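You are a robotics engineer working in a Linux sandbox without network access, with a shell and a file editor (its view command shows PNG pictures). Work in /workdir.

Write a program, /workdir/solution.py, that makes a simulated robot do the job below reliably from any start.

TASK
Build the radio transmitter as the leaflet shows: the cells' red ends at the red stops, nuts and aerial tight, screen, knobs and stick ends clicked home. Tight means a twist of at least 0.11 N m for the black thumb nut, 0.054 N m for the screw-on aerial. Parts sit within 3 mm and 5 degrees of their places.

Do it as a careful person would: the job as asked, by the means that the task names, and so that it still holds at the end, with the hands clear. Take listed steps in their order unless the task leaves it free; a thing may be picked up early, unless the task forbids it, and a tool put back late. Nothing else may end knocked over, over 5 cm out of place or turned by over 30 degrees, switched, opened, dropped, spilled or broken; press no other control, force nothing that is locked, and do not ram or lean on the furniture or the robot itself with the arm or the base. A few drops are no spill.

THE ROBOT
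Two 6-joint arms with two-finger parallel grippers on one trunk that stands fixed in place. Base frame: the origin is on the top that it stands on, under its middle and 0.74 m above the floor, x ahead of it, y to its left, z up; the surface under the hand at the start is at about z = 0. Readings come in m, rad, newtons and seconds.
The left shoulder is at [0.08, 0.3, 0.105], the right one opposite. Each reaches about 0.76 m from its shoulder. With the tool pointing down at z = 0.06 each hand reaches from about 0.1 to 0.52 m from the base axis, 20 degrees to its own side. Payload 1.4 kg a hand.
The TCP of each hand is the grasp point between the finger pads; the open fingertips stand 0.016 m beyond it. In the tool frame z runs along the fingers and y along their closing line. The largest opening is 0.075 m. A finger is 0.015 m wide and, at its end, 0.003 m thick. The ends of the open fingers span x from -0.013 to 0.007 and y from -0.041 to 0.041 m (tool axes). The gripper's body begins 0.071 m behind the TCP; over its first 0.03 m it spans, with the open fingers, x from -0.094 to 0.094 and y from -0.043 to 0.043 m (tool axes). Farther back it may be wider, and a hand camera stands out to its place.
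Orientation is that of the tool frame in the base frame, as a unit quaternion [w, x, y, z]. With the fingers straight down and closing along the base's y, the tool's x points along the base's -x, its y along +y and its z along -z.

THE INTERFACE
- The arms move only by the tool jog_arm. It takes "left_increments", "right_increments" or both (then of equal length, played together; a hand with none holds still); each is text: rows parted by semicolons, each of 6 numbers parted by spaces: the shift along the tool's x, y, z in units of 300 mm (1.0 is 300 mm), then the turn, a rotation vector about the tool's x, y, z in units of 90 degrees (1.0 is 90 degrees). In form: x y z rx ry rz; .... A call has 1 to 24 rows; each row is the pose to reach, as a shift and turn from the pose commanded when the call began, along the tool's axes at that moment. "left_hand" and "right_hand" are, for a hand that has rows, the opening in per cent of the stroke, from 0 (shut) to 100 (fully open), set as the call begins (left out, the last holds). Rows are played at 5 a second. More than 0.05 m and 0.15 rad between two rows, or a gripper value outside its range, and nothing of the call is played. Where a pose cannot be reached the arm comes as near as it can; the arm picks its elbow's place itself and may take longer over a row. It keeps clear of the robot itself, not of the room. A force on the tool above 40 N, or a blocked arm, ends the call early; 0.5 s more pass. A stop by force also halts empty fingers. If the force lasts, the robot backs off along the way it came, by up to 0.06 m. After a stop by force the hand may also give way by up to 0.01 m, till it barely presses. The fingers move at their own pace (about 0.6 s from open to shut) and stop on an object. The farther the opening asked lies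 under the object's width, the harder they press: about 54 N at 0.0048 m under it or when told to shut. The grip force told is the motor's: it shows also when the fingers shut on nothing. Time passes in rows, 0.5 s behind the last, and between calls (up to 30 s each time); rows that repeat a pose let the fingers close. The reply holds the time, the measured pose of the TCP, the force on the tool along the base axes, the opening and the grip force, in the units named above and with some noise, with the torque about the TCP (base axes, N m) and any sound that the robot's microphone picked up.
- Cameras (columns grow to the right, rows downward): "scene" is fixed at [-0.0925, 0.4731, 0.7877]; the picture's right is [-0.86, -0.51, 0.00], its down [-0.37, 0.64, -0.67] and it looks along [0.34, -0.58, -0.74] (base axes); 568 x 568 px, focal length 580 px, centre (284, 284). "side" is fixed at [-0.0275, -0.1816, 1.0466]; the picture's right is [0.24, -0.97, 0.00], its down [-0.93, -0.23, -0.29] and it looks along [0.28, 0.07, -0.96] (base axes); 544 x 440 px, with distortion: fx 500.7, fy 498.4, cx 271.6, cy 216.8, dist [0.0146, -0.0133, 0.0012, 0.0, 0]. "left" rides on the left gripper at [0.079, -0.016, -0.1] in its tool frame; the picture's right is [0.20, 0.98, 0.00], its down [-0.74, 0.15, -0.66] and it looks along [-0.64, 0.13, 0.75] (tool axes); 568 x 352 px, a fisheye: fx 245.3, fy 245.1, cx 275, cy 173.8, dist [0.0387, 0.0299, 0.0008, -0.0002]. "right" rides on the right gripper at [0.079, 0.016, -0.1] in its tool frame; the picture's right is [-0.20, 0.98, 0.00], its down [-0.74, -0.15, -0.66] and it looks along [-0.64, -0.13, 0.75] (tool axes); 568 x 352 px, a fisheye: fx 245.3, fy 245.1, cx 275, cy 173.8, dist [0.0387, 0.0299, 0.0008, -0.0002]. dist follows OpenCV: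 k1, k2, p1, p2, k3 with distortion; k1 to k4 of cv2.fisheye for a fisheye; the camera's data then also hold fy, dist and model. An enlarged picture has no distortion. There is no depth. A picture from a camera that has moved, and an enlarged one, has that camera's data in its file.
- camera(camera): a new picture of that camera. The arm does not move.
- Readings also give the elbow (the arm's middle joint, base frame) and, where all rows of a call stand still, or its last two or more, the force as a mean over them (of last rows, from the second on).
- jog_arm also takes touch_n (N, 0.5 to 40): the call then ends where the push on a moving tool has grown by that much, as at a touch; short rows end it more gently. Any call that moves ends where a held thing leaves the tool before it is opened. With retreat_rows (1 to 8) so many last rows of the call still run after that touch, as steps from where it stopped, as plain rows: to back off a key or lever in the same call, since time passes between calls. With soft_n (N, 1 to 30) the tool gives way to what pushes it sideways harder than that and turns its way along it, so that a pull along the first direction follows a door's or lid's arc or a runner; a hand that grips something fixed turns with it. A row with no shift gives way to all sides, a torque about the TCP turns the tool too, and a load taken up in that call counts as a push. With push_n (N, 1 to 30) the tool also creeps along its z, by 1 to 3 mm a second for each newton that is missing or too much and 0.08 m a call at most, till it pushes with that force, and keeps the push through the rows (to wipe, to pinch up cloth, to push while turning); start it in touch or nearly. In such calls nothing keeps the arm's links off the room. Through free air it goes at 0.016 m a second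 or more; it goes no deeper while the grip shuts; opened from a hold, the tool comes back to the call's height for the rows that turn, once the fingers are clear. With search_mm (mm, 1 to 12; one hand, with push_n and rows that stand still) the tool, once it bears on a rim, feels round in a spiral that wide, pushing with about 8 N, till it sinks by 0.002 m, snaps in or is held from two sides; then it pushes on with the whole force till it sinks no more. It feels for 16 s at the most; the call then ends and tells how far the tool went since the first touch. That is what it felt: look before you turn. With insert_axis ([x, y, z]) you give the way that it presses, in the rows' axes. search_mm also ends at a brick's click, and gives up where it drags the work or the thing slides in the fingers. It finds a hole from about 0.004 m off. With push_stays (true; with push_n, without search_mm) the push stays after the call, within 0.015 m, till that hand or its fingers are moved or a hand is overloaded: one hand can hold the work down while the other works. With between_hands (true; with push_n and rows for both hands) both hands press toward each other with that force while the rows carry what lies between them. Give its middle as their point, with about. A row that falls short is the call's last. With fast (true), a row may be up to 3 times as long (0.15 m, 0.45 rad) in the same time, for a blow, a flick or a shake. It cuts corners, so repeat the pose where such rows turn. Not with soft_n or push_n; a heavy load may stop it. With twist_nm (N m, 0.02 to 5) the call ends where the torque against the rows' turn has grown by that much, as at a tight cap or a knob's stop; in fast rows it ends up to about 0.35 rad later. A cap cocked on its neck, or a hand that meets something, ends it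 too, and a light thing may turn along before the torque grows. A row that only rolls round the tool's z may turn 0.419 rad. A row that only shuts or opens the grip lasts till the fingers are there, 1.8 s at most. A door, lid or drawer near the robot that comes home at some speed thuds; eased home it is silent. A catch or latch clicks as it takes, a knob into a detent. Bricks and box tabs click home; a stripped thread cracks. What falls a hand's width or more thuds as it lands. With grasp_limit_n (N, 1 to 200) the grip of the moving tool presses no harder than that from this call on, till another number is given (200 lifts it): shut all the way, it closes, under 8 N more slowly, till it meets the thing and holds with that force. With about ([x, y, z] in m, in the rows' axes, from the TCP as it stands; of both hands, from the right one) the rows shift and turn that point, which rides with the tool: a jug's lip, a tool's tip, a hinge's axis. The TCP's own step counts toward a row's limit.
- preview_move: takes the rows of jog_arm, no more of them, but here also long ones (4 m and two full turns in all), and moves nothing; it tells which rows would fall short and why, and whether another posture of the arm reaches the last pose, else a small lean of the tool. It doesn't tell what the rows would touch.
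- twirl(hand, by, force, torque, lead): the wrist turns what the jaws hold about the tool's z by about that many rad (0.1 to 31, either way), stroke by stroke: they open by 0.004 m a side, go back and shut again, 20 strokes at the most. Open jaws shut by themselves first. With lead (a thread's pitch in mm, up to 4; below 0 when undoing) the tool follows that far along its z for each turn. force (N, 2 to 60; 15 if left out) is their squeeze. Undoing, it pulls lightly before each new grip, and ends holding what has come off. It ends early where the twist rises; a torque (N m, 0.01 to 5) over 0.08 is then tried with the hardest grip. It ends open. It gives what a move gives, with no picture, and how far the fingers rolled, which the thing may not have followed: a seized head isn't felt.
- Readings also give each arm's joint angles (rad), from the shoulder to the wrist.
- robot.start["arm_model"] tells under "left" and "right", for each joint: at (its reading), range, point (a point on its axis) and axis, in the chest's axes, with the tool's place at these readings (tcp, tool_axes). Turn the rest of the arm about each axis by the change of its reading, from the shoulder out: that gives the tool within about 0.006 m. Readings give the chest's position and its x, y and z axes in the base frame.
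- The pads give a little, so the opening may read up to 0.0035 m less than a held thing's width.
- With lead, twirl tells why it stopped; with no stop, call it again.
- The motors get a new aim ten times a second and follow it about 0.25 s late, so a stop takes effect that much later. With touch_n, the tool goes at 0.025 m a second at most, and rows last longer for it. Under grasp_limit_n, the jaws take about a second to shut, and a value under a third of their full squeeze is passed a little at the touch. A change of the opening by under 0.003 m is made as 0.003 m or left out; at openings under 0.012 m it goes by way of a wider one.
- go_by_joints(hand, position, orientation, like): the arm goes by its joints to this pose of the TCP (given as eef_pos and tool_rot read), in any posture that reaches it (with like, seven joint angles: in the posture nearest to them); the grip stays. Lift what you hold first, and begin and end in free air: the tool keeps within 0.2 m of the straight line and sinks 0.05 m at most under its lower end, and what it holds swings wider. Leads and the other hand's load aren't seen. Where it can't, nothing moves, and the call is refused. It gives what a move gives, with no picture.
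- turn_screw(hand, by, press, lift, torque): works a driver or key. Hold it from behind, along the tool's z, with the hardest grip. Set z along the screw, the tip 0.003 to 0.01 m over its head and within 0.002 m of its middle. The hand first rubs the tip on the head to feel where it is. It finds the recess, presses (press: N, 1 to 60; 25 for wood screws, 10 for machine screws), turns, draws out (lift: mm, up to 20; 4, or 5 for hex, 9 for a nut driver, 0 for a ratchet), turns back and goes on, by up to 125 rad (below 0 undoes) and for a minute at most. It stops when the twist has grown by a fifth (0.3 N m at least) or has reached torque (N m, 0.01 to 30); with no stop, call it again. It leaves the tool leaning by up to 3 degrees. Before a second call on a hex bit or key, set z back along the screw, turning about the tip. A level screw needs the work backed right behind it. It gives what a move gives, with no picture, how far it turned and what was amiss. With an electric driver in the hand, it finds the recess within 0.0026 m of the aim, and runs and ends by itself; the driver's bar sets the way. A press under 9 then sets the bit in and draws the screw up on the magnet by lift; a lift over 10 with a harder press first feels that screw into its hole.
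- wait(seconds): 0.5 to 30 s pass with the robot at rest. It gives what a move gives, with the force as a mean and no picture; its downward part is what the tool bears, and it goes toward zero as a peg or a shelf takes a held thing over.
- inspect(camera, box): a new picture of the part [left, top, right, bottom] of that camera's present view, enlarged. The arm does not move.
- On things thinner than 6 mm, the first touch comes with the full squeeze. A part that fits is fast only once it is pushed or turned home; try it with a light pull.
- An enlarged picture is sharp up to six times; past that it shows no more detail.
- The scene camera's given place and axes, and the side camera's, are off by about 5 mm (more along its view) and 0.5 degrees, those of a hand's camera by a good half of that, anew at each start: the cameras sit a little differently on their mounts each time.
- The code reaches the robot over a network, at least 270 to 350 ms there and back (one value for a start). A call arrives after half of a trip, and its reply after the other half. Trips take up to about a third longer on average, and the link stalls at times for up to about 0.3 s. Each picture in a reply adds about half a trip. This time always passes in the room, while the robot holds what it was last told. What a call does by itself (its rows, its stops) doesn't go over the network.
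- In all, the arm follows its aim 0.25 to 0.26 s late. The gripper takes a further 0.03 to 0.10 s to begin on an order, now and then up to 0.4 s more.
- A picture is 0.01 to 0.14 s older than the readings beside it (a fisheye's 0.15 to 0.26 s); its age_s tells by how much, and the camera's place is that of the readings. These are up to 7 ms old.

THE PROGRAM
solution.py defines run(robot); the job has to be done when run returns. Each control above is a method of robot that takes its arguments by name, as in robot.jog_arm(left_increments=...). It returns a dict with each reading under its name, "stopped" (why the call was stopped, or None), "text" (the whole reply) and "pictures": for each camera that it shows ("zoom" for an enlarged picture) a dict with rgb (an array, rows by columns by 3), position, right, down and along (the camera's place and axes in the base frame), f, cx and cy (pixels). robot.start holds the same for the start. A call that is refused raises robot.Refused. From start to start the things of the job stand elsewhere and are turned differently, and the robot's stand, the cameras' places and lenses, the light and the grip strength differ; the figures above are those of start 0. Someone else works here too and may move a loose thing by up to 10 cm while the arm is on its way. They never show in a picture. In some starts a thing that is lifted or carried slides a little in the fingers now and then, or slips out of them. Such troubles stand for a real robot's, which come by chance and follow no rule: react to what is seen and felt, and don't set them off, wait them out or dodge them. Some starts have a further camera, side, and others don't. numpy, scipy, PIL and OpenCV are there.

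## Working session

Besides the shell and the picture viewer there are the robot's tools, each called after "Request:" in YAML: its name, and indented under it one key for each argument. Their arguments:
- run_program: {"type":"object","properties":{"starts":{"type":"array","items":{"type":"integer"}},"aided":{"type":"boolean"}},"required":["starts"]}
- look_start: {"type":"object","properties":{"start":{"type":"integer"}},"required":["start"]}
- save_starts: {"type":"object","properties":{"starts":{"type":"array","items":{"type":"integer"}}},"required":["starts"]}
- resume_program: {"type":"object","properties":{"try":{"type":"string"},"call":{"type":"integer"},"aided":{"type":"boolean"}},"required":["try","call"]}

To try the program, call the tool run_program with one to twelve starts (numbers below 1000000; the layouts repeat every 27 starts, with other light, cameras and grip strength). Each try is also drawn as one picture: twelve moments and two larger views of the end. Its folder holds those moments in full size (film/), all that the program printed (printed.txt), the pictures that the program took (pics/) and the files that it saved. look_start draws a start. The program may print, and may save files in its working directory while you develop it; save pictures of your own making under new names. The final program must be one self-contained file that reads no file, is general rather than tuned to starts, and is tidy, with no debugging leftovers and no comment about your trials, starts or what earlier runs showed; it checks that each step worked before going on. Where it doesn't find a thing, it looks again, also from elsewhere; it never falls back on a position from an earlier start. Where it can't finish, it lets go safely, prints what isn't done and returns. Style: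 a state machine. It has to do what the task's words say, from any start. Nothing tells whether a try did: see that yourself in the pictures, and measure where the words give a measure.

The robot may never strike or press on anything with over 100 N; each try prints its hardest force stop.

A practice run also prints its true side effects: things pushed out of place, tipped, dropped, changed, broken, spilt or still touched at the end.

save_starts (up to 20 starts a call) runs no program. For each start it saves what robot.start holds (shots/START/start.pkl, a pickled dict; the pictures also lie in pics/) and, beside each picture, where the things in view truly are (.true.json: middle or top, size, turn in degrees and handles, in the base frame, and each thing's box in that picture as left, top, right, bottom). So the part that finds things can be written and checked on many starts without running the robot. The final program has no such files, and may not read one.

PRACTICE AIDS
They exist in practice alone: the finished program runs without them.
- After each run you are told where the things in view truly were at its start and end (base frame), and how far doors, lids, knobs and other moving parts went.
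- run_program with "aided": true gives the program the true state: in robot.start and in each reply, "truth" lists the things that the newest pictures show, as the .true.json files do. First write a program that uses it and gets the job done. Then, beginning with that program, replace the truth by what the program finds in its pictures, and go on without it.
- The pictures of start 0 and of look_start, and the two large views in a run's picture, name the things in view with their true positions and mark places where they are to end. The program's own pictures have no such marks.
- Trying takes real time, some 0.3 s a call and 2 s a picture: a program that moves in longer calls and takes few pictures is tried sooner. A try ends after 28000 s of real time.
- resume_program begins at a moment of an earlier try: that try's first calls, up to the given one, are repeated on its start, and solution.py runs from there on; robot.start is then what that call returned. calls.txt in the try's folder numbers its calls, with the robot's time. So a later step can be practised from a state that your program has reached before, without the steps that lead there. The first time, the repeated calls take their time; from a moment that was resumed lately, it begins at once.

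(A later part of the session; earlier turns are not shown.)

```bash
cd /workdir && cat src/a_head.py src/b_shapes.py src/c_parts.py
```

```text
"""Builds the radio transmitter of the leaflet with two arms and their hand cameras."""
import contextlib
import itertools
import math

import cv2
import numpy as np
from scipy.spatial import cKDTree
from scipy.spatial.transform import Rotation

cv2.setNumThreads(1)
MM = 0.001
DEG = np.pi / 180
UP = np.array([0.0, 0.0, 1.0])


# ---------------------------------------------------------------- rigid motions

def rot(vector):
    return cv2.Rodrigues(np.asarray(vector, float))[0]


def rot_x(angle):
    c, s = np.cos(angle), np.sin(angle)
    return np.array([[1, 0, 0], [0, c, -s], [0, s, c]])


def rot_y(angle):
    c, s = np.cos(angle), np.sin(angle)
    return np.array([[c, 0, s], [0, 1, 0], [-s, 0, c]])


def rot_z(angle):
    c, s = np.cos(angle), np.sin(angle)
    return np.array([[c, -s, 0], [s, c, 0], [0, 0, 1]])


def rotvec(matrix):
    return Rotation.from_matrix(matrix).as_rotvec()


def frame(turn=None, place=(0, 0, 0)):
    pose = np.eye(4)
    pose[:3, 3] = place
    if turn is not None:
        pose[:3, :3] = turn
    return pose


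def inverse(pose):
    return frame(pose[:3, :3].T, -pose[:3, :3].T @ pose[:3, 3])


def carry(pose, points):
    return np.asarray(points) @ pose[:3, :3].T + pose[:3, 3]


def shifted(pose, shift):
    return frame(pose[:3, :3], pose[:3, 3] + shift)


def nudged(pose, step):
    """The pose shifted by step[:3] and turned by step[3:] about its own origin, in the outer axes."""
    return frame(rot(step[3:]) @ pose[:3, :3], pose[:3, 3] + step[:3])


def gap(pose, other):
    """The step that takes other to pose."""
    return np.r_[pose[:3, 3] - other[:3, 3], rotvec(pose[:3, :3] @ other[:3, :3].T)]


def both_axes(pose):
    """The matrix that takes a step from the pose's own axes to the outer ones."""
    return np.kron(np.eye(2), pose[:3, :3])


def norm(vectors):
    return np.linalg.norm(vectors, axis=-1)


def unit(vectors):
    return vectors / np.maximum(norm(vectors), 1e-12)[..., None]


def wrap(angle):
    return (angle + np.pi) % (2 * np.pi) - np.pi


def heading(vector):
    return math.atan2(vector[1], vector[0])


# ---------------------------------------------------------------- shapes (drawn in mm, kept in m)

def oblong(x, y, z, length, width, radius=0.0):
    corners = []
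    for quarter, (sx, sy) in enumerate(((1, 1), (-1, 1), (-1, -1), (1, -1))):
        for angle in (quarter + np.linspace(0, 1, 5 if radius else 1)) * np.pi / 2:
            corners.append([x + sx * (length / 2 - radius) + radius * np.cos(angle),
                            y + sy * (width / 2 - radius) + radius * np.sin(angle), z])
    return np.array(corners) * MM


def circle(x, y, z, diameter, corners=20):
    angles = np.arange(corners) * 2 * np.pi / corners
    radius = diameter / 2 * (1 + (np.pi / corners) ** 2 / 3)
    return np.c_[x + radius * np.cos(angles), y + radius * np.sin(angles), np.full(corners, z)] * MM


def strewn(outline, pitch):
    """Points along a closed outline, at most pitch mm apart."""
    return np.vstack([np.linspace(start, end, int(norm(end - start) / (pitch * MM)) + 1, endpoint=False)
                      for start, end in zip(outline, np.roll(outline, -1, 0))])


class Solid:
    """A convex body lofted through outlines that have equally many corners, the lowest first."""

    def __init__(self, rings, colour, lines=True):
        self.rings, self.colour, self.lines = np.array(rings), colour, lines
        low, high = self.rings[:-1], self.rings[1:]
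        self.sides = unit(np.cross(np.roll(high, -1, 1) - low, high - np.roll(low, -1, 1)))
        first, last = self.rings[0], self.rings[-1]
        self.ends = unit(np.array([-np.cross(first - first.mean(0), np.roll(first, -1, 0) - first.mean(0)).sum(0),
                                   np.cross(last - last.mean(0), np.roll(last, -1, 0) - last.mean(0)).sum(0)]))
        self.corners = self.rings.reshape(-1, 3)
        self.normals = np.vstack([self.sides.reshape(-1, 3), self.ends])
        self.offsets = (self.corners @ self.normals.T).max(0)
        self.middle = (self.corners.min(0) + self.corners.max(0)) / 2
        self.radius = norm(self.corners - self.middle).max()

    def moved(self, pose):
        return Solid(carry(pose, self.rings), self.colour, self.lines)

    def edges(self):
        """Rows of start, end and the two neighbouring normals; these are zero where the edge is sharp."""
        count = self.rings.shape[1]
        faces = np.concatenate([np.tile(self.ends[0], (1, count, 1)), self.sides, np.tile(self.ends[1], (1, count, 1))])
        around = np.concatenate([self.rings, np.roll(self.rings, -1, 1), faces[:-1], faces[1:]], 2)
        upward = np.concatenate([self.rings[:-1], self.rings[1:], np.roll(self.sides, 1, 1), self.sides], 2)
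        rows = np.vstack([around.reshape(-1, 12), upward.reshape(-1, 12)])
        rows[(rows[:, 6:9] * rows[:, 9:]).sum(1) < 0.8, 6:] = 0
        return rows

    def faces(self):
        low, high = self.rings[:-1], self.rings[1:]
        quads = np.stack([low, np.roll(low, -1, 1), np.roll(high, -1, 1), high], 2).reshape(-1, 4, 3)
        return list(quads) + [self.rings[0], self.rings[-1]]


class Mark:
    """An outline on a face, filled with a colour or not."""

    def __init__(self, outline, colour=None, lines=True):
        self.outline, self.colour, self.lines = outline, colour, lines

    def moved(self, pose):
        return Mark(carry(pose, self.outline), self.colour, self.lines)

    def edges(self):
        return np.c_[self.outline, np.roll(self.outline, -1, 0), np.zeros((len(self.outline), 6))]


class Line(Mark):
    """An outline that is not closed."""

    def edges(self):
        return super().edges()[:-1]


def block(x, y, foot, top, length, width, colour, radius=0.0, lines=True):
    return Solid([oblong(x, y, z, length, width, radius) for z in (foot, top)], colour, lines)


def rod(x, y, colour, *steps, lines=True):
    """A round body through the given pairs of height and diameter."""
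    return Solid([circle(x, y, z, diameter) for z, diameter in steps], colour, lines)


def fence(x, y, foot, top, length, width, wall, colour):
    """Four walls round a pocket, given by their outer size."""
    walls = [block(x + side * (length - wall) / 2, y, foot, top, wall, width, colour, lines=False) for side in (-1, 1)]
    walls += [block(x, y + side * (width - wall) / 2, foot, top, length, wall, colour, lines=False) for side in (-1, 1)]
    return walls + [Mark(oblong(x, y, top, length - inset, width - inset)) for inset in (0, 2 * wall)]


def hidden(solids, points, eye):
    """Tells for each point whether a solid lies between it and the eye."""
    blocked = np.zeros(len(points), bool)
    rays = points - eye
    directions = unit(rays)
    for solid in solids:
        towards = solid.middle - eye
        near = np.flatnonzero((towards @ towards - (directions @ towards) ** 2 < solid.radius ** 2) & ~blocked)
        if len(near):
            rate = rays[near] @ solid.normals.T
            rate[np.abs(rate) < 1e-12] = 1e-12
            crossing = (solid.offsets - 0.12 * MM - solid.normals @ eye) / rate
            enters = np.where(rate < 0, crossing, 0).max(1)
            leaves = np.where(rate > 0, crossing, 1).min(1)
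            blocked[near] = enters < np.minimum(leaves, 1)
    return blocked


def depth_in(solids, points):
    """How deep the deepest of the points lies in a solid; below zero it is the clearance."""
    deepest = -0.05
    for solid in solids:
        near = points[norm(points - solid.middle) < solid.radius - deepest]
        if len(near):
            deepest = max(deepest, (solid.offsets - near @ solid.normals.T).min(1).max())
    return deepest


class Shape:
    """Solids and marks, with points strewn along their edges."""

    def __init__(self, pieces, pitch=1.0):
        self.pieces = pieces
        self.solids = [piece for piece in pieces if isinstance(piece, Solid)]
        self.corners = np.vstack([solid.corners for solid in self.solids])
        self.low, self.high = self.corners.min(0), self.corners.max(0)
        self.middle = (self.low + self.high) / 2
        self.box = np.array(list(itertools.product(*zip(self.low, self.high))))
        self.edges = np.vstack([piece.edges() for piece in pieces if piece.lines])
        counts = np.maximum(np.rint(norm(self.edges[:, 3:6] - self.edges[:, :3]) / (pitch * MM)), 1).astype(int)
        self.owner = np.repeat(np.arange(len(counts)), counts)
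        self.share = np.concatenate([(np.arange(count) + 0.5) / count for count in counts])
        rows = self.edges[self.owner]
        self.points = rows[:, :3] + (rows[:, 3:6] - rows[:, :3]) * self.share[:, None]
        self.tangents = unit(rows[:, 3:6] - rows[:, :3])
        self.flanks = rows[:, 6:].reshape(-1, 2, 3)

    def visible(self, eye):
        """The numbers of the edge points that show from the eye."""
        facing = (self.flanks * (eye - self.points)[:, None]).sum(2)
        shown = np.flatnonzero(facing[:, 0] * facing[:, 1] <= 0)
        return shown[~hidden(self.solids, self.points[shown], eye)]

    def skin(self, count):
        """About that many points spread over the outer faces, with their normals and colours."""
        chance = np.random.default_rng(0)
        fans = [(face.mean(0), first, second, normal, solid.colour) for solid in self.solids
                for face, normal in zip(solid.faces(), solid.normals) for first, second in zip(face, np.roll(face, -1, 0))]
        hubs, firsts, seconds, normals, colours = map(np.array, zip(*fans))
        areas = np.cumsum(norm(np.cross(firsts - hubs, seconds - hubs)))
        drawn = np.searchsorted(areas, (np.arange(count) + 0.5) * areas[-1] / count)
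        out, along = 0.92 * chance.random((count, 1)) ** 0.5, chance.random((count, 1))
        points = hubs[drawn] + out * (along * firsts[drawn] + (1 - along) * seconds[drawn] - hubs[drawn])
        normals, colours = normals[drawn], colours[drawn].astype(object)
        for mark in self.pieces:
            if isinstance(mark, Mark) and mark.colour:
                sides = np.cross(np.roll(mark.outline, -1, 0) - mark.outline, points[:, None] - mark.outline)[..., 2]
                colours[(sides > 0).all(1) & (np.abs(points[:, 2] - mark.outline[0, 2]) < 0.01 * MM)] = mark.colour
        outer = np.array([depth_in(self.solids, point[None]) < 0 for point in points + 0.3 * MM * normals])
        return points[outer], normals[outer], colours[outer]


# ---------------------------------------------------------------- the gripper (tool frame)

DOWN = np.diag([-1.0, 1.0, -1.0])
FINGERTIP = 16 * MM
STROKE = 75 * MM
FINGER_LEVELS, FINGER_BACK, FINGER_FRONT, FINGER_THICKNESS = np.array([
    [-63, -91, 9.0, 23.0], [-51, -91, 8.4, 22.0], [-48, -70, 8.2, 21.0], [-41, -55, 7.8, 18.0], [-30, -42, 7.4, 13.8],
    [-15, -29.7, 6.9, 8.0], [16, -5.75, 5.85, 2.8]]).T


def finger_ring(z, side):
    back, front, thickness = (np.interp(z, FINGER_LEVELS, row) for row in (FINGER_BACK, FINGER_FRONT, FINGER_THICKNESS))
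    return oblong((back + front) / 2, side * thickness / 2, z, front - back, thickness)


def finger_outline(side):
    """The rim of an open finger as the hand's camera sees it."""
    rim = np.array([[-29.74, 0, -15], [-5.74, 0, 16], [5.85, 0, 16], [5.85, 2.82, 16], [6.8, 7.07, -12.12], [7.73, 17.64, -40]])
    return Line((rim * MM + [0, STROKE / 2, 0]) * [1, side, 1])


class Cloud:
    """Points on the gripper; those on the fingers move with the opening."""

    def __init__(self, levels, pitch, fixed=()):
        fingers = [np.vstack([strewn(finger_ring(z, side), pitch) for z in levels]) for side in (-1, 1)]
        self.points = np.vstack(fingers + list(fixed))
        self.sides = np.zeros_like(self.points)
        self.sides[:2 * len(fingers[0]), 1] = np.repeat([-0.5, 0.5], len(fingers[0]))

    def at(self, opening):
        return self.points + self.sides * opening


FINGER_SOLIDS = {side: [Solid([finger_ring(low, side), finger_ring(high, side)], "dark")
                        for low, high in zip(FINGER_LEVELS, FINGER_LEVELS[1:])] for side in (-1, 1)}
FINGER_ENDS = Cloud(np.arange(16, -31, -2), 2.5)
HAND_BODY = Cloud([-30, -36, -42, -48, -51, -63], 9, [
    strewn(oblong(-44, 0, -68, 78, 90), 9), strewn(oblong(-52, 0, -112, 88, 58), 9), circle(-44, 0, -140, 60),
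    strewn(oblong(30, 0, -112, 95, 36), 9), strewn(oblong(87, 0, -93, 1, 56), 9), strewn(oblong(100, 0, -108, 1, 56), 9)])
HAND_ROUGH = Cloud([16, 6, -4, -15, -24], 9, [])


# ---------------------------------------------------------------- the parts (z up from their feet)

def casing(top, length, width, colour):
    return Solid([oblong(0, 0, 0, length, width), oblong(0, 0, top - 0.6, length, width),
                  oblong(0, 0, top, length - 1.2, width - 1.2)], colour)


def back_shell():
    pieces = [block(0, 0, 0, 3, 170, 140, "dark", 14, lines=False), Mark(oblong(0, 0, 0, 170, 140, 14)),
              Mark(oblong(0, 0, 17, 170, 140, 14)), Mark(oblong(0, 0, 17, 164, 134, 11))]
    outer, inner = oblong(0, 0, 0, 170, 140, 14), oblong(0, 0, 0, 164, 134, 11)
    for first in range(0, len(outer)):
        second = (first + 1) % len(outer)
        ring = np.array([outer[first], outer[second], inner[second], inner[first]])
        pieces.append(Solid([ring, ring + 17 * MM * UP], "dark", lines=False))
    pieces += fence(0, 52, 3, 14, 41.2, 29.2, 2.2, "dark")
    for side, pin in ((-1, -40), (1, 34)):
        pieces += fence(side * 42, 14, 3, 12, 49.2, 49.2, 2.2, "dark") + fence(side * 60, 52, 3, 15, 23.2, 23.2, 2.2, "dark")
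        pieces += [rod(side * 74.5, -3, "dark", (3, 10), (17, 10)), rod(side * 74.5, -3, "dark", (17, 5), (48.5, 5), (52, 2.9)),
                   rod(pin, -28, "dark", (3, 12.6), (12.5, 12.6)), rod(pin, -28, "dark", (12.5, 4.1), (17, 4.1), (19.3, 2.4))]
        for end in (-1, 1):
            x = side * 35.5 + end * 22
            pieces += [block(x, -55.3, 3, 9.7, 8, 18.8, "dark"), block(x, -66, 3, 19, 8, 2.6, "dark"),
                       block(x, -44.6, 3, 19, 8, 2.6, "dark"),
                       block(side * 35.5 + end * 34.3, -55.3, 3, 22.7, 2.5, 14, "red" if end > 0 else "silver")]
    return pieces


def face_shell():
    pieces = [block(0, 0, 0, 22.8, 170, 140, "white", 14), block(0, 6, 22.8, 37.6, 12.1, 19.7, "white"),
              Mark(circle(0, 50.8, 22.8, 11.3), "dark"), Mark(oblong(0, -28, 22.8, 49.3, 18.1, 2.9), "dark")]
    for side in (-1, 1):
        pieces += [Mark(oblong(side * 42, 14, 22.8, 38.1, 38.1, 2.8), "dark"), Mark(circle(side * 60, 51.8, 22.8, 10.9), "dark"),
                   Mark(circle(side * 74.5, -3, 22.8, 5.8), "dark"), Mark(circle(side * 54, -28, 22.8, 11.1), "dark")]
    return pieces


def board():
    pieces = [block(0, 0, 0, 2, 134, 26, "green", 2.2), block(41.9, 0, 2, 7.6, 7, 22, "white"),
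              Mark(circle(-40, 0, 2, 5.56)), Mark(circle(34, 0, 2, 5.56)), Mark(oblong(0, 0, 2, 30, 11), "dark", lines=False)]
    for x in (-54, 54):
        pieces += [block(x, 0, 2, 10.3, 12.7, 12.7, "silver"), rod(x, 0, "dark", (10.3, 8.1), (26.2, 8.1)),
                   rod(x, 0, "silver", (26.2, 5.85), (36.4, 5.85), (38, 3.75))]
    return pieces + fence(0, 0, 2, 10, 31.1, 12.15, 2, "dark")


def screen():
    return [Solid([oblong(0, 0, 10, 55.8, 22.4), oblong(0, 0, 19.2, 55.8, 22.4), oblong(0, 0, 20, 54.2, 20.8)], "dark"),
            block(-25.1, 0, 0, 10, 4.8, 20.2, "dark"), block(25.1, 0, 0, 10, 4.8, 20.2, "dark"),
            block(0, 11.7, 12, 20, 40, 2.5, "orange"), Mark(oblong(0, -1.2, 20, 50, 15.2), "white")] + [
        Mark(oblong(x, -7.2 + height / 2, 20, 6, height), "dark")
        for x, height in ((-15.9, 5.7), (-5.5, 11.7), (5.0, 8.5), (15.5, 11.7))]


def cell():
    return [rod(0, 0, "green", (-32.25, 18), (22.1, 18)), rod(0, 0, "red", (22.1, 18), (32.25, 18)),
            Mark(circle(0, 0, 32.25, 7.5), "silver"), Mark(circle(0, 0, -32.25, 13.7), "silver")]


def toggle():
    return [casing(27.1, 16, 16, "green"), rod(0, 0, "silver", (27.1, 8), (36.4, 8)), rod(0, 0, "silver", (36.4, 3.5), (41, 3.5)),
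            rod(0, 0, "dark", (41, 6.55), (49.5, 6.55), (51.5, 3.8))]


def module():
    return [casing(25.2, 34, 22, "orange"), rod(0, 0, "gold", (25.2, 8.9), (35.35, 8.9)),
            rod(0, 0, "gold", (35.35, 6), (42.3, 6), (44.3, 4))]


def gimbal(colour):
    return [casing(28.3, 42, 42, "dark"), block(0, 0, 28.3, 33.25, 35.1, 35.1, colour, 6), Mark(circle(0, 0, 33.25, 26.75)),
            rod(0, 0, "dark", (33.25, 26.75), (36.25, 18.7), (37.25, 8), lines=False), rod(0, 0, "silver", (36.25, 8), (39.8, 8)),
            rod(0, 0, "silver", (39.8, 4), (48.3, 4), (49.5, 2.2))] + [
        Mark(circle(x, y, 33.5, 2.95, 8)) for x in (-13, 13) for y in (-13, 13)]


def nut():
    return [rod(0, 0, "dark", (0, 13.2), (8.5, 13.2)), rod(0, 0, "dark", (8.5, 21.6), (18, 21.6)), Mark(circle(0, 0, 18, 5.6))]


def knob():
    return [rod(0, 0, "yellow", (0, 17.9), (11.4, 17.9)), rod(0, 0, "yellow", (11.4, 16.8), (13.7, 16.8), (14.75, 14.7))]


def stick_end():
    return [rod(0, 0, "silver", (0, 12), (10.45, 12)), rod(0, 0, "silver", (10.45, 13.5), (20.8, 13.5)),
            Mark(circle(0, 0, 0, 5.2), "dark"), Mark(circle(0, 0, 20.8, 1.8, 8))]


def aerial():
    return [rod(0, 0, "gold", (0, 15.6), (9.3, 15.6)), rod(0, 0, "dark", (9.3, 15.2), (18.6, 15.2), (20.1, 12.4)),
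            rod(0, 0, "dark", (20.1, 10.7), (51, 10.7), (55.4, 6.4))]


def cell_tray():
    return [block(0, 0, 0, 4, 63, 82, "white")] + [
        block(x, y + dy, 4, 12, 8, 2, "white", lines=False) for x in (-20, 20) for y in (-24, 24) for dy in (-10.3, 10.3)]


class Grip:
    """A way to hold a part: the tool's pose in the part's frame and the width between the pads."""

    def __init__(self, pose, width, lean, cost):
        self.pose, self.width, self.lean, self.cost = pose, width, lean, cost


class Kind:
    """A kind of thing. turns is how often it repeats about its z (0: round); sites are where the pads may go.

    A site is a point, the heading of the closing line, the width there, how far the fingertips reach
    past the point, and the leans of the tool from the part's z, all in mm and degrees.
    """

    def __init__(self, name, pieces, turns, sites=(), stances=((0, 0),), count=1):
        self.name, self.turns, self.count = name, turns, count
        self.shape = Shape(pieces, np.clip(np.ptp(Shape(pieces, 9).corners, axis=0).max() / (70 * MM), 0.5, 1.5))
        self.size = norm(self.shape.high - self.shape.low)
        self.skin = self.shape.skin(500 if self.size > 0.1 else 260)
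        self.stances = [self.resting(rot_y(pitch * DEG) @ rot_z(roll * DEG)) for pitch, roll in stances]
        self.grips = [grip for rank, site in enumerate(sites) for grip in self.grips_at(rank, *site)]

    def resting(self, turn):
        """The pose so turned that rests on the table with its middle over the origin."""
        middle = turn @ self.shape.middle
        return frame(turn, [-middle[0], -middle[1], -(self.shape.corners @ turn[2]).min()])

    def spins(self, pose):
        """The poses that the part can't be told from; a lying round part gets its y level."""
        if self.turns:
            angles = np.arange(self.turns) * 2 * np.pi / self.turns
        elif abs(pose[2, 2]) > 0.7:
            angles = np.arange(18) * 20 * DEG
        else:
            angles = math.atan2(pose[2, 1], pose[2, 0]) + np.array([0, np.pi])
        return np.array([pose @ frame(rot_z(angle)) for angle in angles])

    def grips_at(self, rank, point, closing, width, bite, leans):
        for flip, lean in itertools.product((0,) if self.turns % 2 == 0 else (0, 180), leans):
            turn = rot_z((closing + flip - 90) * DEG) @ DOWN @ rot_y(lean * DEG)
            hand = np.vstack([cloud.at((width + 3) * MM) for cloud in (FINGER_ENDS, HAND_BODY)])
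            for depth in np.arange(bite, -0.1, -0.5):
                pose = frame(turn, np.array(point) * MM) @ frame(None, [0, 0, depth * MM - FINGERTIP])
                tools = [spun @ pose for stance in self.stances for spun in self.spins(stance)]
                lowest = [carry(tool, FINGER_ENDS.at(width * MM))[:, 2].min() for tool in tools if tool[2, 2] < -0.6]
                if lowest and min(lowest) > 1.1 * MM and depth_in(self.shape.solids, carry(pose, hand)) < -0.2 * MM:
                    yield Grip(pose, width * MM, lean, 0.15 * rank)
                    break


UPRIGHT = (0, 20, -20, 38, -38)
TURNING = (40, 70, -70, 90, -90, 110, -110, 140, -140, 160, -160, 180)
ACROSS = (90, -90, 70, -70, 110, -110, 52, -52, 128, -128)
LYING, ANY_SIDE = ((0, 0), (90, 0), (180, 0)), ((0, 0), (90, 0), (90, 90))
BACK = Kind("back shell", back_shell(), 1, [((0, 4, 8), 0, 40.8, 4, UPRIGHT)])
FACE = Kind("face shell", face_shell(), 1, [((0, 6, 30), 0, 12.1, 5.5, UPRIGHT), ((0, 6, 30), 90, 19.7, 5.5, UPRIGHT)])
BOARD = Kind("board", board(), 1, [((0, 0, 7), 90, 12.15, 4, UPRIGHT), ((0, 0, 7), 0, 31.1, 4, UPRIGHT)])
SCREEN = Kind("screen", screen(), 1, [((0, 0, 15), 90, 24.1, 6, UPRIGHT), ((0, 0, 15), 0, 55.8, 6, UPRIGHT + TURNING)])
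CELL = Kind("cell", cell(), 0, [((0, 0, z), 90, 18, 3, ACROSS) for z in (0, -6, 6)], ((90, 0),), 2)
TOGGLE = Kind("toggle", toggle(), 4, [((0, 0, 20), 90, 16, 5, UPRIGHT + TURNING)], ((0, 0), (90, 0)), 2)
MODULE = Kind("module", module(), 2, [((0, 0, 19), 90, 22, 4, UPRIGHT + TURNING), ((0, 0, 19), 0, 34, 4, UPRIGHT + TURNING)], ANY_SIDE)
RED_GIMBAL, BLUE_GIMBAL = (Kind(colour + " gimbal", gimbal(colour), 4, [((0, 0, 21), 90, 42, 5, UPRIGHT + TURNING)], ((0, 0), (90, 0)))
                           for colour in ("red", "blue"))
NUT = Kind("thumb nut", nut(), 0, [((0, 0, 13.5), 90, 21.8, 5.5, UPRIGHT + TURNING)], LYING, 2)
KNOB = Kind("knob", knob(), 0, [((0, 0, 8), 90, 17.9, 5, UPRIGHT + TURNING)], LYING, 2)
STICK_END = Kind("stick end", stick_end(), 0, [((0, 0, 15.5), 90, 13.5, 5, UPRIGHT + TURNING)], LYING, 2)
AERIAL = Kind("aerial", aerial(), 0, [((0, 0, 13), 90, 15.3, 5, UPRIGHT), ((0, 0, 27), 90, 10.7, 4, (45,) + TURNING[1:])],
              ((0, 0), (93, 0)))
TRAY = Kind("cell tray", cell_tray(), 2)


class Step:
    """A part's seat in the back shell's frame, and how high above it the part first meets its guide.

    on is the step whose part carries that guide, if the shell doesn't; push (N) or twist (N m) makes the part fast;
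    short is how far above the seat the fingers have to let it go.
    """

    def __init__(self, kind, place, rise, on=None, push=0, twist=0, short=0, turn=None):
        self.kind, self.seat, self.rise = kind, frame(turn, np.array(place) * MM), rise * MM
        self.on, self.push, self.twist, self.short = on, push, twist, short * MM


BOARD_STEP, MODULE_STEP, FACE_STEP = Step(BOARD, (0, -28, 12.5), 7), Step(MODULE, (0, 52, 3), 11), Step(FACE, (0, 0, 17), 19)
GIMBAL_STEPS = [Step(RED_GIMBAL, (-42, 14, 3), 9), Step(BLUE_GIMBAL, (42, 14, 3), 9)]
STEPS = [BOARD_STEP, Step(SCREEN, (0, -28, 14.5), 8, BOARD_STEP, push=25),
         *(Step(CELL, (x, -55.3, 18.7), 13, short=4, turn=rot_y(90 * DEG)) for x in (-35.5, 35.5)),
         *(Step(TOGGLE, (x, 52, 3), 12) for x in (-60, 60)), MODULE_STEP, *GIMBAL_STEPS, FACE_STEP,
         *(Step(NUT, (x, -3, 39.8), 12.2, twist=0.16) for x in (-74.5, 74.5)),
         *(Step(KNOB, (x, -28, 40.5), 10, BOARD_STEP, push=25) for x in (-54, 54)),
         *(Step(STICK_END, (x, 14, 42.8), 10, gimbal, push=25) for x, gimbal in zip((-42, 42), GIMBAL_STEPS)),
         Step(AERIAL, (0, 52, 39.8), 7.5, MODULE_STEP, twist=0.085)]
```

```bash
cd /workdir && cat src/d_vision.py src/e_arm.py src/f_world.py
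```

```text
# ---------------------------------------------------------------- pictures and edge fitting

class Picture:
    """A picture with its lens; pose is the camera's place in the base frame."""

    def __init__(self, data):
        self.rgb = np.asarray(data["rgb"])
        axes = Rotation.from_matrix(np.array([data["right"], data["down"], data["along"]]).T).as_matrix()
        self.pose = frame(axes, data["position"])
        self.focal = np.array([data["f"], data.get("fy") or data["f"]], float)
        self.centre = np.array([data["cx"], data["cy"]], float) - 0.5
        self.size = np.array(self.rgb.shape[1::-1])
        self.model = data.get("model")
        self.dist = data.get("dist")
        self.tones = cv2.GaussianBlur(np.log(self.rgb.astype(np.float32) + 25), (0, 0), 1.0)

    def bend(self, angle):
        """The distance from the centre, in focal lengths, of a ray at that angle from the axis."""
        if self.model == "fisheye":
            return angle * (1 + sum(k * angle ** (2 * i + 2) for i, k in enumerate(self.dist)))
        slope = np.tan(np.minimum(angle, 1.5))
        if self.dist is None:
            return slope
        square = np.minimum(slope, 1.2) ** 2
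        return slope * (1 + self.dist[0] * square + self.dist[1] * square ** 2)

    def project(self, points):
        seen = (points - self.pose[:3, 3]) @ self.pose[:3, :3]
        across = np.maximum(norm(seen[..., :2]), 1e-9)
        spread = self.bend(np.minimum(np.arctan2(across, seen[..., 2]), 1.6)) / across
        return seen[..., :2] * spread[..., None] * self.focal + self.centre

    def rays(self, pixels):
        flat = (np.asarray(pixels, float) - self.centre) / self.focal
        spread = np.maximum(norm(flat), 1e-9)
        angles = np.linspace(0, 1.45, 1500)
        angle = np.interp(spread, self.bend(angles), angles)
        seen = np.concatenate([flat * (np.sin(angle) / spread)[..., None], np.cos(angle)[..., None]], -1)
        return seen @ self.pose[:3, :3].T

    def on_level(self, pixels, height):
        rays = self.rays(pixels)
        return self.pose[:3, 3] + rays * ((height - self.pose[2, 3]) / np.minimum(rays[..., 2:], -0.05))

    def holds(self, pixels, margin=2):
        return np.all((pixels >= margin) & (pixels <= self.size - 1 - margin), -1)

    @staticmethod
    def sample(image, pixels):
        grid = pixels.reshape(-1, pixels.shape[-2], 2).astype(np.float32)
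        found = cv2.remap(image, grid, None, cv2.INTER_LINEAR, borderMode=cv2.BORDER_REPLICATE)
        return found.reshape(pixels.shape[:-1] + image.shape[2:])


class Outline:
    """The edge points of a shape that should show in a picture, given what stands in front of it."""

    def __init__(self, picture, shape, pose, screens=(), most=700):
        self.picture = picture
        eye = picture.pose[:3, 3]
        shown = shape.visible(carry(inverse(pose), eye))
        shown = shown[picture.holds(picture.project(carry(pose, shape.points[shown])), 4)]
        for solids, place in screens:
            local = inverse(place)
            shown = shown[~hidden(solids, carry(local @ pose, shape.points[shown]), carry(local, eye))]
        sight = unit(carry(inverse(pose), eye) - shape.points[shown])
        shown = shown[np.abs((sight * shape.tangents[shown]).sum(1)) < 0.96]
        if len(shown) > most:
            shown = shown[np.linspace(0, len(shown) - 1, most).astype(int)]
        self.numbers, self.points, self.tangents = shown, shape.points[shown], shape.tangents[shown]

    def drawn(self, pose):
        """The pixels of the points and the normals of their edges."""
        pixels = self.picture.project(carry(pose, self.points))
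        along = unit(self.picture.project(carry(pose, self.points + self.tangents * 0.2 * MM)) - pixels)
        return pixels, along[:, ::-1] * [1, -1]

    def rates(self, pose, normals):
        """How far each point moves across its edge, in pixels, for a step of the pose."""
        places = carry(pose, self.points)
        pixels = self.picture.project(places)
        slopes = np.stack([((self.picture.project(places + axis * 1e-5) - pixels) * normals).sum(1) / 1e-5
                           for axis in np.eye(3)], 1)
        return np.c_[slopes, np.cross(places - pose[:3, 3], slopes)]

    def steps(self, pixels, normals, reach):
        """The places and strengths of the steps of tone that lie across each edge point."""
        across = np.arange(-reach - 2, reach + 3)
        along = normals[:, ::-1] * [1, -1]
        grid = (pixels[:, None, None] + np.array([-1.5, 0, 1.5])[:, None, None] * along[:, None, None]
                + across[:, None] * normals[:, None, None])
        profile = self.picture.sample(self.picture.tones, grid).mean(1)
        slope = np.sqrt(((profile[:, 2:] - profile[:, :-2]) ** 2).mean(2)) / 2
        before, here, after = slope[:, :-2], slope[:, 1:-1], slope[:, 2:]
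        peak = (here >= before) & (here > after) & (here > 0.008)
        places = across[2:-2] + 0.5 * (before - after) / np.minimum(before - 2 * here + after, -1e-9)
        return np.where(peak, places, 1e3), np.where(peak, here, 0)


class Fit:
    """A pose fitted to the edges in one picture, with the share of edge points met and what they tell."""

    def __init__(self, picture, shape, pose, spread, screens=(), reaches=(8, 4, 2)):
        self.picture, self.pose, self.score, self.count = picture, pose, 0.0, 0
        self.weight = np.zeros((6, 6))
        prior = np.diag(np.asarray(spread, float) ** -2) if np.ndim(spread) == 1 else np.linalg.inv(spread)
        for reach in reaches:
            outline = Outline(picture, shape, self.pose, screens)
            self.count = len(outline.points)
            if self.count < 12:
                self.score = 0.0
                return
            pixels, normals = outline.drawn(self.pose)
            rates = outline.rates(self.pose, normals)
            places, strengths = outline.steps(pixels, normals, reach + 1)
            worth = np.sqrt(np.minimum(strengths / 0.05, 1))
            behind, step = gap(self.pose, pose), np.zeros(6)
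            for width in np.geomspace(reach * 0.6, max(reach * 0.25, 0.7), 6):
                misses = places - (rates @ step)[:, None]
                pull = worth * np.exp(-0.5 * (misses / width) ** 2)
                weights = pull.sum(1)
                aims = (pull * places).sum(1) / np.maximum(weights, 1e-9)
                weights = np.minimum(weights, 1) / (width ** 2 * max(6.0, self.count / 25))
                self.weight = rates.T @ (rates * weights[:, None])
                step = np.linalg.solve(self.weight + prior, rates.T @ (weights * aims) - prior @ behind)
            self.pose = nudged(self.pose, step)
        misses = places - (rates @ step)[:, None]
        self.met = (worth * np.exp(-0.5 * (misses / 1.2) ** 2)).max(1)
        self.score, self.outline = float(self.met.mean()), outline


def slide(picture, shape, pose, reach, screens=()):
    """The pose shifted across the view, by up to reach pixels, to where its edges meet most contrast."""
    outline = Outline(picture, shape, pose, screens, most=300)
    if len(outline.points) < 12:
        return pose, 0.0
    pixels, normals = outline.drawn(pose)
    if not hasattr(picture, "contrast"):
        across, down = (cv2.Sobel(picture.tones, cv2.CV_32F, *order, scale=1 / 8) for order in ((1, 0), (0, 1)))
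        picture.contrast = []
        for angle in np.arange(8) * np.pi / 8:
            along, aside = (np.sqrt(((across * np.cos(a) + down * np.sin(a)) ** 2).mean(2, dtype=np.float32))
                            for a in (angle, angle + np.pi / 2))
            strength = np.clip((along - aside - 0.004) / 0.03, 0, 1).astype(np.float32)
            picture.contrast.append(cv2.GaussianBlur(cv2.dilate(strength, np.ones((3, 3))), (0, 0), 1.0))
    total = np.zeros((2 * reach + 1, 2 * reach + 1), np.float32)
    bins = np.rint(np.arctan2(normals[:, 1], normals[:, 0]) / np.pi * 8).astype(int) % 8
    for (u, v), number in zip(np.rint(pixels).astype(int), bins):
        left, top = max(u - reach, 0), max(v - reach, 0)
        patch = picture.contrast[number][top:v + reach + 1, left:u + reach + 1]
        total[top - v + reach:, left - u + reach:][:patch.shape[0], :patch.shape[1]] += patch
    row, column = np.unravel_index(total.argmax(), total.shape)
    eye, middle = picture.pose[:3, 3], carry(pose, outline.points.mean(0))
    moved = eye + picture.rays(picture.project(middle) + [column - reach, row - reach]) * norm(middle - eye)
    return shifted(pose, moved - middle), float(total.max()) / len(pixels)



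# ---------------------------------------------------------------- the arms and how far their readings are off

SHOULDER, UPPER_ARM, FOREARM, WRIST, TOOL = 0.02, 0.264, (-0.06, 0, 0.245), 0.074, (0.044, 0, 0.1664)
LINKS = ((2, (0, 0, 0)), (1, (SHOULDER, 0, 0)), (1, (0, 0, UPPER_ARM)), (1, FOREARM), (0, (0, 0, WRIST)), (2, (0, 0, 0)))
LIMITS = np.array([[-2.58, 2.58], [-1.536, 2.059], [0.035, 3.054], [-1.536, 1.536], [-1.536, 1.536], [-2.059, 2.059]])
MASSES = ((1, 1.47, (0, 0, 0.13)), (2, 1.0, (-0.05, 0, 0.12)), (3, 0.47, (0, 0, 0.05)), (4, 0.4, (0, 0, 0.02)),
          (5, 0.7, (0.01, 0, 0.07)))
STIFFNESS = np.array([80, 80, 80, 9, 9, 9])
TRAIL = np.array([0.16, 0.36, 0.23, 0.17, 0.21, 0.25]) * DEG
PLAY = 0.1 * DEG


def chain(joints):
    """The frames of the six links and of the tool, seen from the arm's foot, for rows of joint angles."""
    joints = np.atleast_2d(joints)
    frames = np.tile(np.eye(4), (7, len(joints), 1, 1))
    for number, (axis, offset) in enumerate(LINKS):
        first, second, step = (axis + 1) % 3, (axis + 2) % 3, frames[number]
        step[:, first, first] = step[:, second, second] = np.cos(joints[:, number])
        step[:, second, first] = np.sin(joints[:, number])
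        step[:, first, second] = -step[:, second, first]
        step[:, :3, 3] = offset
        if number:
            frames[number] = frames[number - 1] @ step
    frames[6] = frames[5] @ frame(None, TOOL)
    return frames


def joint_axes(frames):
    return np.array([frames[number, :, :3, axis] for number, (axis, _) in enumerate(LINKS)])


def weight_torques(frames):
    torques = np.zeros(frames.shape[1:2] + (6,))
    axes = joint_axes(frames)
    for link, mass, centre in MASSES:
        lever = frames[link, :, :3, :3] @ centre + frames[link, :, :3, 3] - frames[:link + 1, :, :3, 3]
        moment = lever[..., 0] * axes[:link + 1, :, 1] - lever[..., 1] * axes[:link + 1, :, 0]
        torques[:, :link + 1] += 9.81 * mass * moment.T
    return torques


def joints_for(poses):
    """The joint angles for tool poses seen from the arm's foot; the arm is stretched where one is too far."""
    x, y, z = np.moveaxis(poses[..., :3, 3] - poses[..., :3, :3] @ TOOL, -1, 0)
    swing = np.arctan2(y, x)
    cos, sin = np.cos(swing)[..., None], np.sin(swing)[..., None]
    ahead, aside = cos * poses[..., 0, :3] + sin * poses[..., 1, :3], cos * poses[..., 1, :3] - sin * poses[..., 0, :3]
    pitch = np.arctan2(ahead[..., 2], poses[..., 2, 2]) % (2 * np.pi)
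    out, up = np.hypot(x, y) - SHOULDER - WRIST * np.sin(pitch), z - WRIST * np.cos(pitch)
    forearm = math.hypot(FOREARM[0], FOREARM[2])
    bend = np.arccos(np.clip((out ** 2 + up ** 2 - UPPER_ARM ** 2 - forearm ** 2) / (2 * UPPER_ARM * forearm), -1, 1))
    shoulder = np.arctan2(out, up) - np.arctan2(forearm * np.sin(bend), UPPER_ARM + forearm * np.cos(bend))
    elbow = bend + math.atan2(-FOREARM[0], FOREARM[2])
    return np.stack([swing, shoulder, elbow, pitch - shoulder - elbow, -np.arcsin(np.clip(aside[..., 2], -1, 1)),
                     np.arctan2(aside[..., 0], aside[..., 1])], -1)


def joint_room(joints):
    """How far, in rad, the arm is from a joint's stop or from being stretched."""
    return np.minimum(np.minimum(joints - LIMITS[:, 0], LIMITS[:, 1] - joints).min(-1), (joints[..., 2] - 0.45) / 2)


def lead_for(swing):
    """How far a motor's aim has to lie past its goal to make up for the friction, after so long a swing."""
    lead = 0
    for _ in range(8):
        lead = TRAIL * np.tanh(0.8 * (swing + lead) / TRAIL)
    return lead


def strain_for(joints, force):
    """How far the motors' aims have to lie past the joints for the tool to press with a force, and with no torque."""
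    frames = chain(joints)
    return np.cross(joint_axes(frames)[:, 0], frames[6, 0, :3, 3] - frames[:6, 0, :3, 3]) @ force / STIFFNESS


def in_rows(corners, shift, turn):
    """Joint angles along straight lines through the corners, with no more than that shift and turn of the tool between two."""
    path = []
    for start, end in zip(corners, corners[1:]):
        shares = np.linspace(0, 1, 100)
        poses = chain(start + np.outer(shares, end - start))[6]
        turns = np.linalg.norm(np.diff(poses[:, :3, :3], axis=0), axis=(1, 2)) / 2 ** 0.5
        rows = np.r_[0, np.cumsum(np.maximum(norm(np.diff(poses[:, :3, 3], axis=0)) / shift, turns / turn) + 1e-9)]
        count = int(rows[-1]) + 1
        path += list(start + np.outer(np.interp(np.arange(1, count + 1) * rows[-1] / count, rows, shares), end - start))
    return path


class Arm:
    """Turns the motors' readings into true poses and back.

    The errors are the joints' offsets, their sag under weight, the shift and tilt of the arm's foot,
    and the shift and turn of the camera about the fingertips.
    """

    USUAL = np.r_[np.zeros(6), np.array([0, 0.06, -0.08, 0.55, 0.85, 0.1]) * DEG, 0, 0, -3 * MM, 0, -0.9 * DEG, np.zeros(6)]
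    SPREAD = np.r_[np.array([0.6, 0.8, 1.5, 2.5, 2.0, 2.0, 0.01, 0.06, 0.15, 0.3, 0.4, 0.15]) * DEG,
                   np.array([10, 3, 2]) * MM, [0.4 * DEG] * 2, [0.25 * MM] * 3, [0.3 * DEG] * 3]

    def __init__(self, foot, mount):
        self.foot, self.mount, self.errors = np.array(foot), mount, self.USUAL.copy()

    def stand(self):
        return frame(rot([*self.errors[15:17], 0]), self.foot + self.errors[12:15])

    def camera(self):
        """The camera's pose in the tool frame."""
        tips = frame(None, [0, 0, FINGERTIP])
        return nudged(tips, self.errors[17:]) @ inverse(tips) @ self.mount

    def give(self, joints, play=0.0):
        """How far the links stand from where the motors are."""
        give = self.errors[:6] + self.errors[6:12] * weight_torques(chain(joints))
        give[:, 0] += play
        return give

    def links(self, joints, play=0.0):
        return self.stand() @ chain(joints + self.give(joints, play))

    def joints(self, poses, play=0.0):
        """The motors' angles that bring the tool to true poses."""
        links = joints_for(inverse(self.stand()) @ poses)
        return links - self.give(links - self.give(links), play).reshape(links.shape)

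    def rates(self, joints, frames, points):
        """How points that the camera carries along shift and turn with each error."""
        count, tool = len(points), frames[6]
        tips = tool[:, :3, 3] + FINGERTIP * tool[:, :3, 2]
        outer, own = np.tile(np.eye(3)[:, None], (1, count, 1)), tool[:, :3, :3].transpose(2, 0, 1)

        def turning(axes, pivots):
            return np.concatenate([np.cross(axes, points - pivots), axes], 2)

        def shifting(axes):
            return np.concatenate([axes, 0 * axes], 2)

        by_joints = turning(joint_axes(frames), frames[:6, :, :3, 3])
        return np.concatenate([by_joints, by_joints * weight_torques(chain(joints)).T[..., None], shifting(outer),
                               turning(outer[:2], self.foot), shifting(own), turning(own, tips)]).transpose(1, 2, 0)


class Calibration:
    """Finds the arms' errors from sightings of things that stand upright on the table."""

    def __init__(self, arms):
        self.arms, self.sightings, self.spots = arms, {arm: [] for arm in arms}, []
        self.doubt = np.diag(np.tile(Arm.SPREAD, len(arms)) ** 2)

    def new_spot(self, pose):
        self.spots.append([pose[0, 3], pose[1, 3], heading(pose[:3, 0])])
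        return len(self.spots) - 1

    def add(self, arm, joints, play, spot, seen, doubt):
        """Notes a thing's pose and its covariance, both in the camera's frame."""
        self.sightings[arm].append((joints, play, spot, seen, doubt))

    def errors_of(self, arm):
        first = len(Arm.SPREAD) * self.arms.index(arm)
        return np.arange(first, first + len(Arm.SPREAD))

    def doubt_at(self, arm, joints, point):
        """The covariance of a pose at that point, as the arm's camera would report it."""
        rates = arm.rates(joints, arm.links(joints), point[None])[0]
        return rates @ self.doubt[np.ix_(*[self.errors_of(arm)] * 2)] @ rates.T

    def solve(self, rounds=2):
        shared = len(Arm.SPREAD) * len(self.arms)
        for _ in range(rounds):
            prior = np.r_[np.tile(Arm.SPREAD, len(self.arms)) ** -2, np.ones(3 * len(self.spots))]
            normal, pull = np.diag(prior), np.zeros(len(prior))
            for arm in self.arms:
                own = self.errors_of(arm)
                pull[own] = (Arm.USUAL - arm.errors) * prior[own]
                for spot, rates, weight, miss in self.misses(arm):
                    columns = np.r_[own, shared + 3 * spot + np.arange(3)]
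                    rates = np.c_[rates, -np.eye(6)[:, [0, 1, 5]]]
                    weighted = rates.T @ weight / (1 + miss @ weight @ miss / 25)
                    normal[np.ix_(columns, columns)] += weighted @ rates
                    pull[columns] += weighted @ miss
            doubt = np.linalg.inv(normal)
            step, self.doubt = doubt @ pull, doubt[:shared, :shared]
            for arm in self.arms:
                arm.errors = arm.errors + step[self.errors_of(arm)]
            self.spots = list(np.reshape(self.spots, (-1, 3)) + step[shared:].reshape(-1, 3))

    def misses(self, arm):
        if not self.sightings[arm]:
            return []
        joints, play, spots, seen, doubts = map(np.array, zip(*self.sightings[arm]))
        frames = arm.links(joints, play)
        cameras = frames[6] @ arm.camera()
        poses, standing = cameras @ seen, np.array(self.spots)[spots]
        turns = Rotation.from_rotvec(standing[:, 2:] * UP) * Rotation.from_matrix(poses[:, :3, :3]).inv()
        misses = np.c_[standing * [1, 1, 0] - poses[:, :3, 3], turns.as_rotvec()]
        axes = np.array([both_axes(camera) for camera in cameras])
        weights = np.linalg.inv(axes @ doubts @ axes.transpose(0, 2, 1))
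        return zip(spots, arm.rates(joints, frames, poses[:, :3, 3]), weights, misses)


# ---------------------------------------------------------------- what stands on the table

class Thing:
    """A loose thing. doubt is how far, in m, it may be from its pose; spot numbers it for the calibration."""

    def __init__(self, kind, pose, doubt):
        self.kind, self.shape, self.pose, self.doubt, self.spot = kind, kind.shape, pose, doubt, None

    @property
    def middle(self):
        return carry(self.pose, self.shape.middle)

    def put(self, pose, doubt):
        self.pose, self.doubt, self.spot = pose, doubt, None


def disc(radius):
    steps = np.arange(-int(radius), int(radius) + 1)
    return (np.hypot(*np.meshgrid(steps, steps)) <= radius).astype(np.uint8)


class Relief:
    """The heights over the table in cells of 1 mm, and widened copies of them for bulkier parts of the arms."""

    CORNER, CELLS, TALL = np.array([-0.4, -1.0]), (1240, 1900), 1.0

    def __init__(self, room, feet, things):
        heights = np.zeros(self.CELLS, np.float32)
        hulls = [carry(thing.pose, solid.corners) for thing in things for solid in thing.shape.solids]
        for corners in sorted(hulls, key=lambda hull: hull[:, 2].max()):
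            self.draw(heights, corners)
        heights = np.maximum(heights, room)
        self.wide = cv2.dilate(cv2.dilate(heights, np.ones((9, 9)))[::8, ::8], disc(5))
        self.exact = heights = np.maximum(heights, feet)
        self.fine = cv2.dilate(heights, disc(1.5))
        self.coarse = cv2.dilate(cv2.dilate(heights, np.ones((3, 3)))[::2, ::2], disc(3))

    @classmethod
    def draw(cls, heights, corners):
        cells = np.rint((corners[:, 1::-1] - cls.CORNER[::-1]) / MM * 16).astype(np.int32)
        cv2.fillConvexPoly(heights, cv2.convexHull(cells), float(corners[:, 2].max()), shift=4)

    def over(self, heights, points):
        """How high the lowest of the points is over one of the maps."""
        cells = np.rint((points[..., :2] - self.CORNER) / (MM * round(self.CELLS[0] / len(heights)))).astype(int)
        cells = np.clip(cells, 0, np.array(heights.shape) - 1)
        return (points[..., 2] - heights[cells[..., 0], cells[..., 1]]).min(-1)


def opened(mask, radius):
    return cv2.morphologyEx(mask.astype(np.uint8), cv2.MORPH_OPEN, disc(max(radius, 1))) > 0


def widened(mask, radius):
    return cv2.dilate(mask.astype(np.uint8), disc(radius)) > 0


class Chart:
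    """What is known of the table and the room round it, in cells of 4 mm."""

    PITCH, UNSEEN, FRONT = 4 * MM, 70 * MM, 0.47

    def __init__(self, feet, wall):
        self.post, self.plates = np.zeros((2,) + Relief.CELLS, np.float32)
        Relief.draw(self.post, circle(0, 0, 65, 108))
        Relief.draw(self.post, oblong(-150, 0, 1000, 350, 60))
        for x, y, _ in np.array(feet) / MM:
            Relief.draw(self.plates, oblong(x, y, 22, 74, 202))
            Relief.draw(self.plates, circle(x, y, 150, 84))
        self.fixed = (self.post + self.plates)[::4, ::4] > 0
        self.x, self.y = np.indices(self.fixed.shape) * self.PITCH + Relief.CORNER[:, None, None]
        self.points = np.stack([self.x, self.y, 0 * self.x], 2)
        reach = np.min([norm(self.points[..., :2] - foot[:2]) for foot in feet], 0)
        self.bench = (self.x > 0) & (self.y < 0.63) & (reach < 0.58) & ~self.fixed
        self.bare, self.explained, self.wall = np.zeros_like(self.fixed), np.zeros_like(self.fixed), wall
        self.update([])

    def cell(self, point):
        return tuple(np.clip(np.rint((point[:2] - Relief.CORNER) / self.PITCH), 0, np.array(self.x.shape) - 1).astype(int))

    def add(self, picture, table, shown):
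        """Notes where a picture shows the table, and gives the cells of which it shows the whole surroundings."""
        pixels = picture.project(self.points)
        inside = picture.holds(pixels) & (unit(picture.pose[:3, 3] - self.points)[..., 2] > 0.4)
        u, v = np.moveaxis(np.clip(np.rint(pixels), 0, picture.size - 1).astype(int), 2, 0)
        self.bare |= opened(inside & table[v, u], 2)
        return ~widened(~(inside & shown[v, u] | self.fixed), 6)

    def around(self, point, radius):
        return self.bench & (norm(self.points[..., :2] - point[:2]) < radius)

    def update(self, things):
        """Takes what is neither bare nor explained for a foreign thing, for a wall, or for the leaflet that leans away."""
        covered = np.zeros(Relief.CELLS, np.float32)
        for thing in things:
            Relief.draw(covered, carry(thing.pose, thing.shape.corners))
        self.explained |= covered[::4, ::4] > 0
        unknown = ~(self.bare | self.fixed | self.explained)
        wide = widened(opened(unknown, 11), 3) & unknown
        self.wall = min([self.wall, *self.y[0, self.bare.sum(0) > 25] + 0.01])
        self.walled = wide & ((self.x > self.FRONT) | (self.y < self.wall))
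        self.puzzling = opened(unknown & self.bench & ~self.walled & ~widened(self.explained, 2), 1)
        foot = np.maximum.accumulate(np.where(self.walled, 0, self.x), 0)
        foreign = wide | opened(unknown, 2) & ~widened(self.explained, 10)
        heights = np.where(self.walled, np.minimum(0.02 + 4 * (self.x - foot), 0.3), foreign * self.UNSEEN)
        heights[(self.y < self.wall) | wide & (self.x > 0.68)] = Relief.TALL
        self.room = np.maximum(np.kron(heights.astype(np.float32), np.ones((4, 4), np.float32)), self.post)

    def relief(self, things, blanket=0.0):
        return Relief(np.maximum(self.room, np.float32(blanket)), self.plates, things)
```

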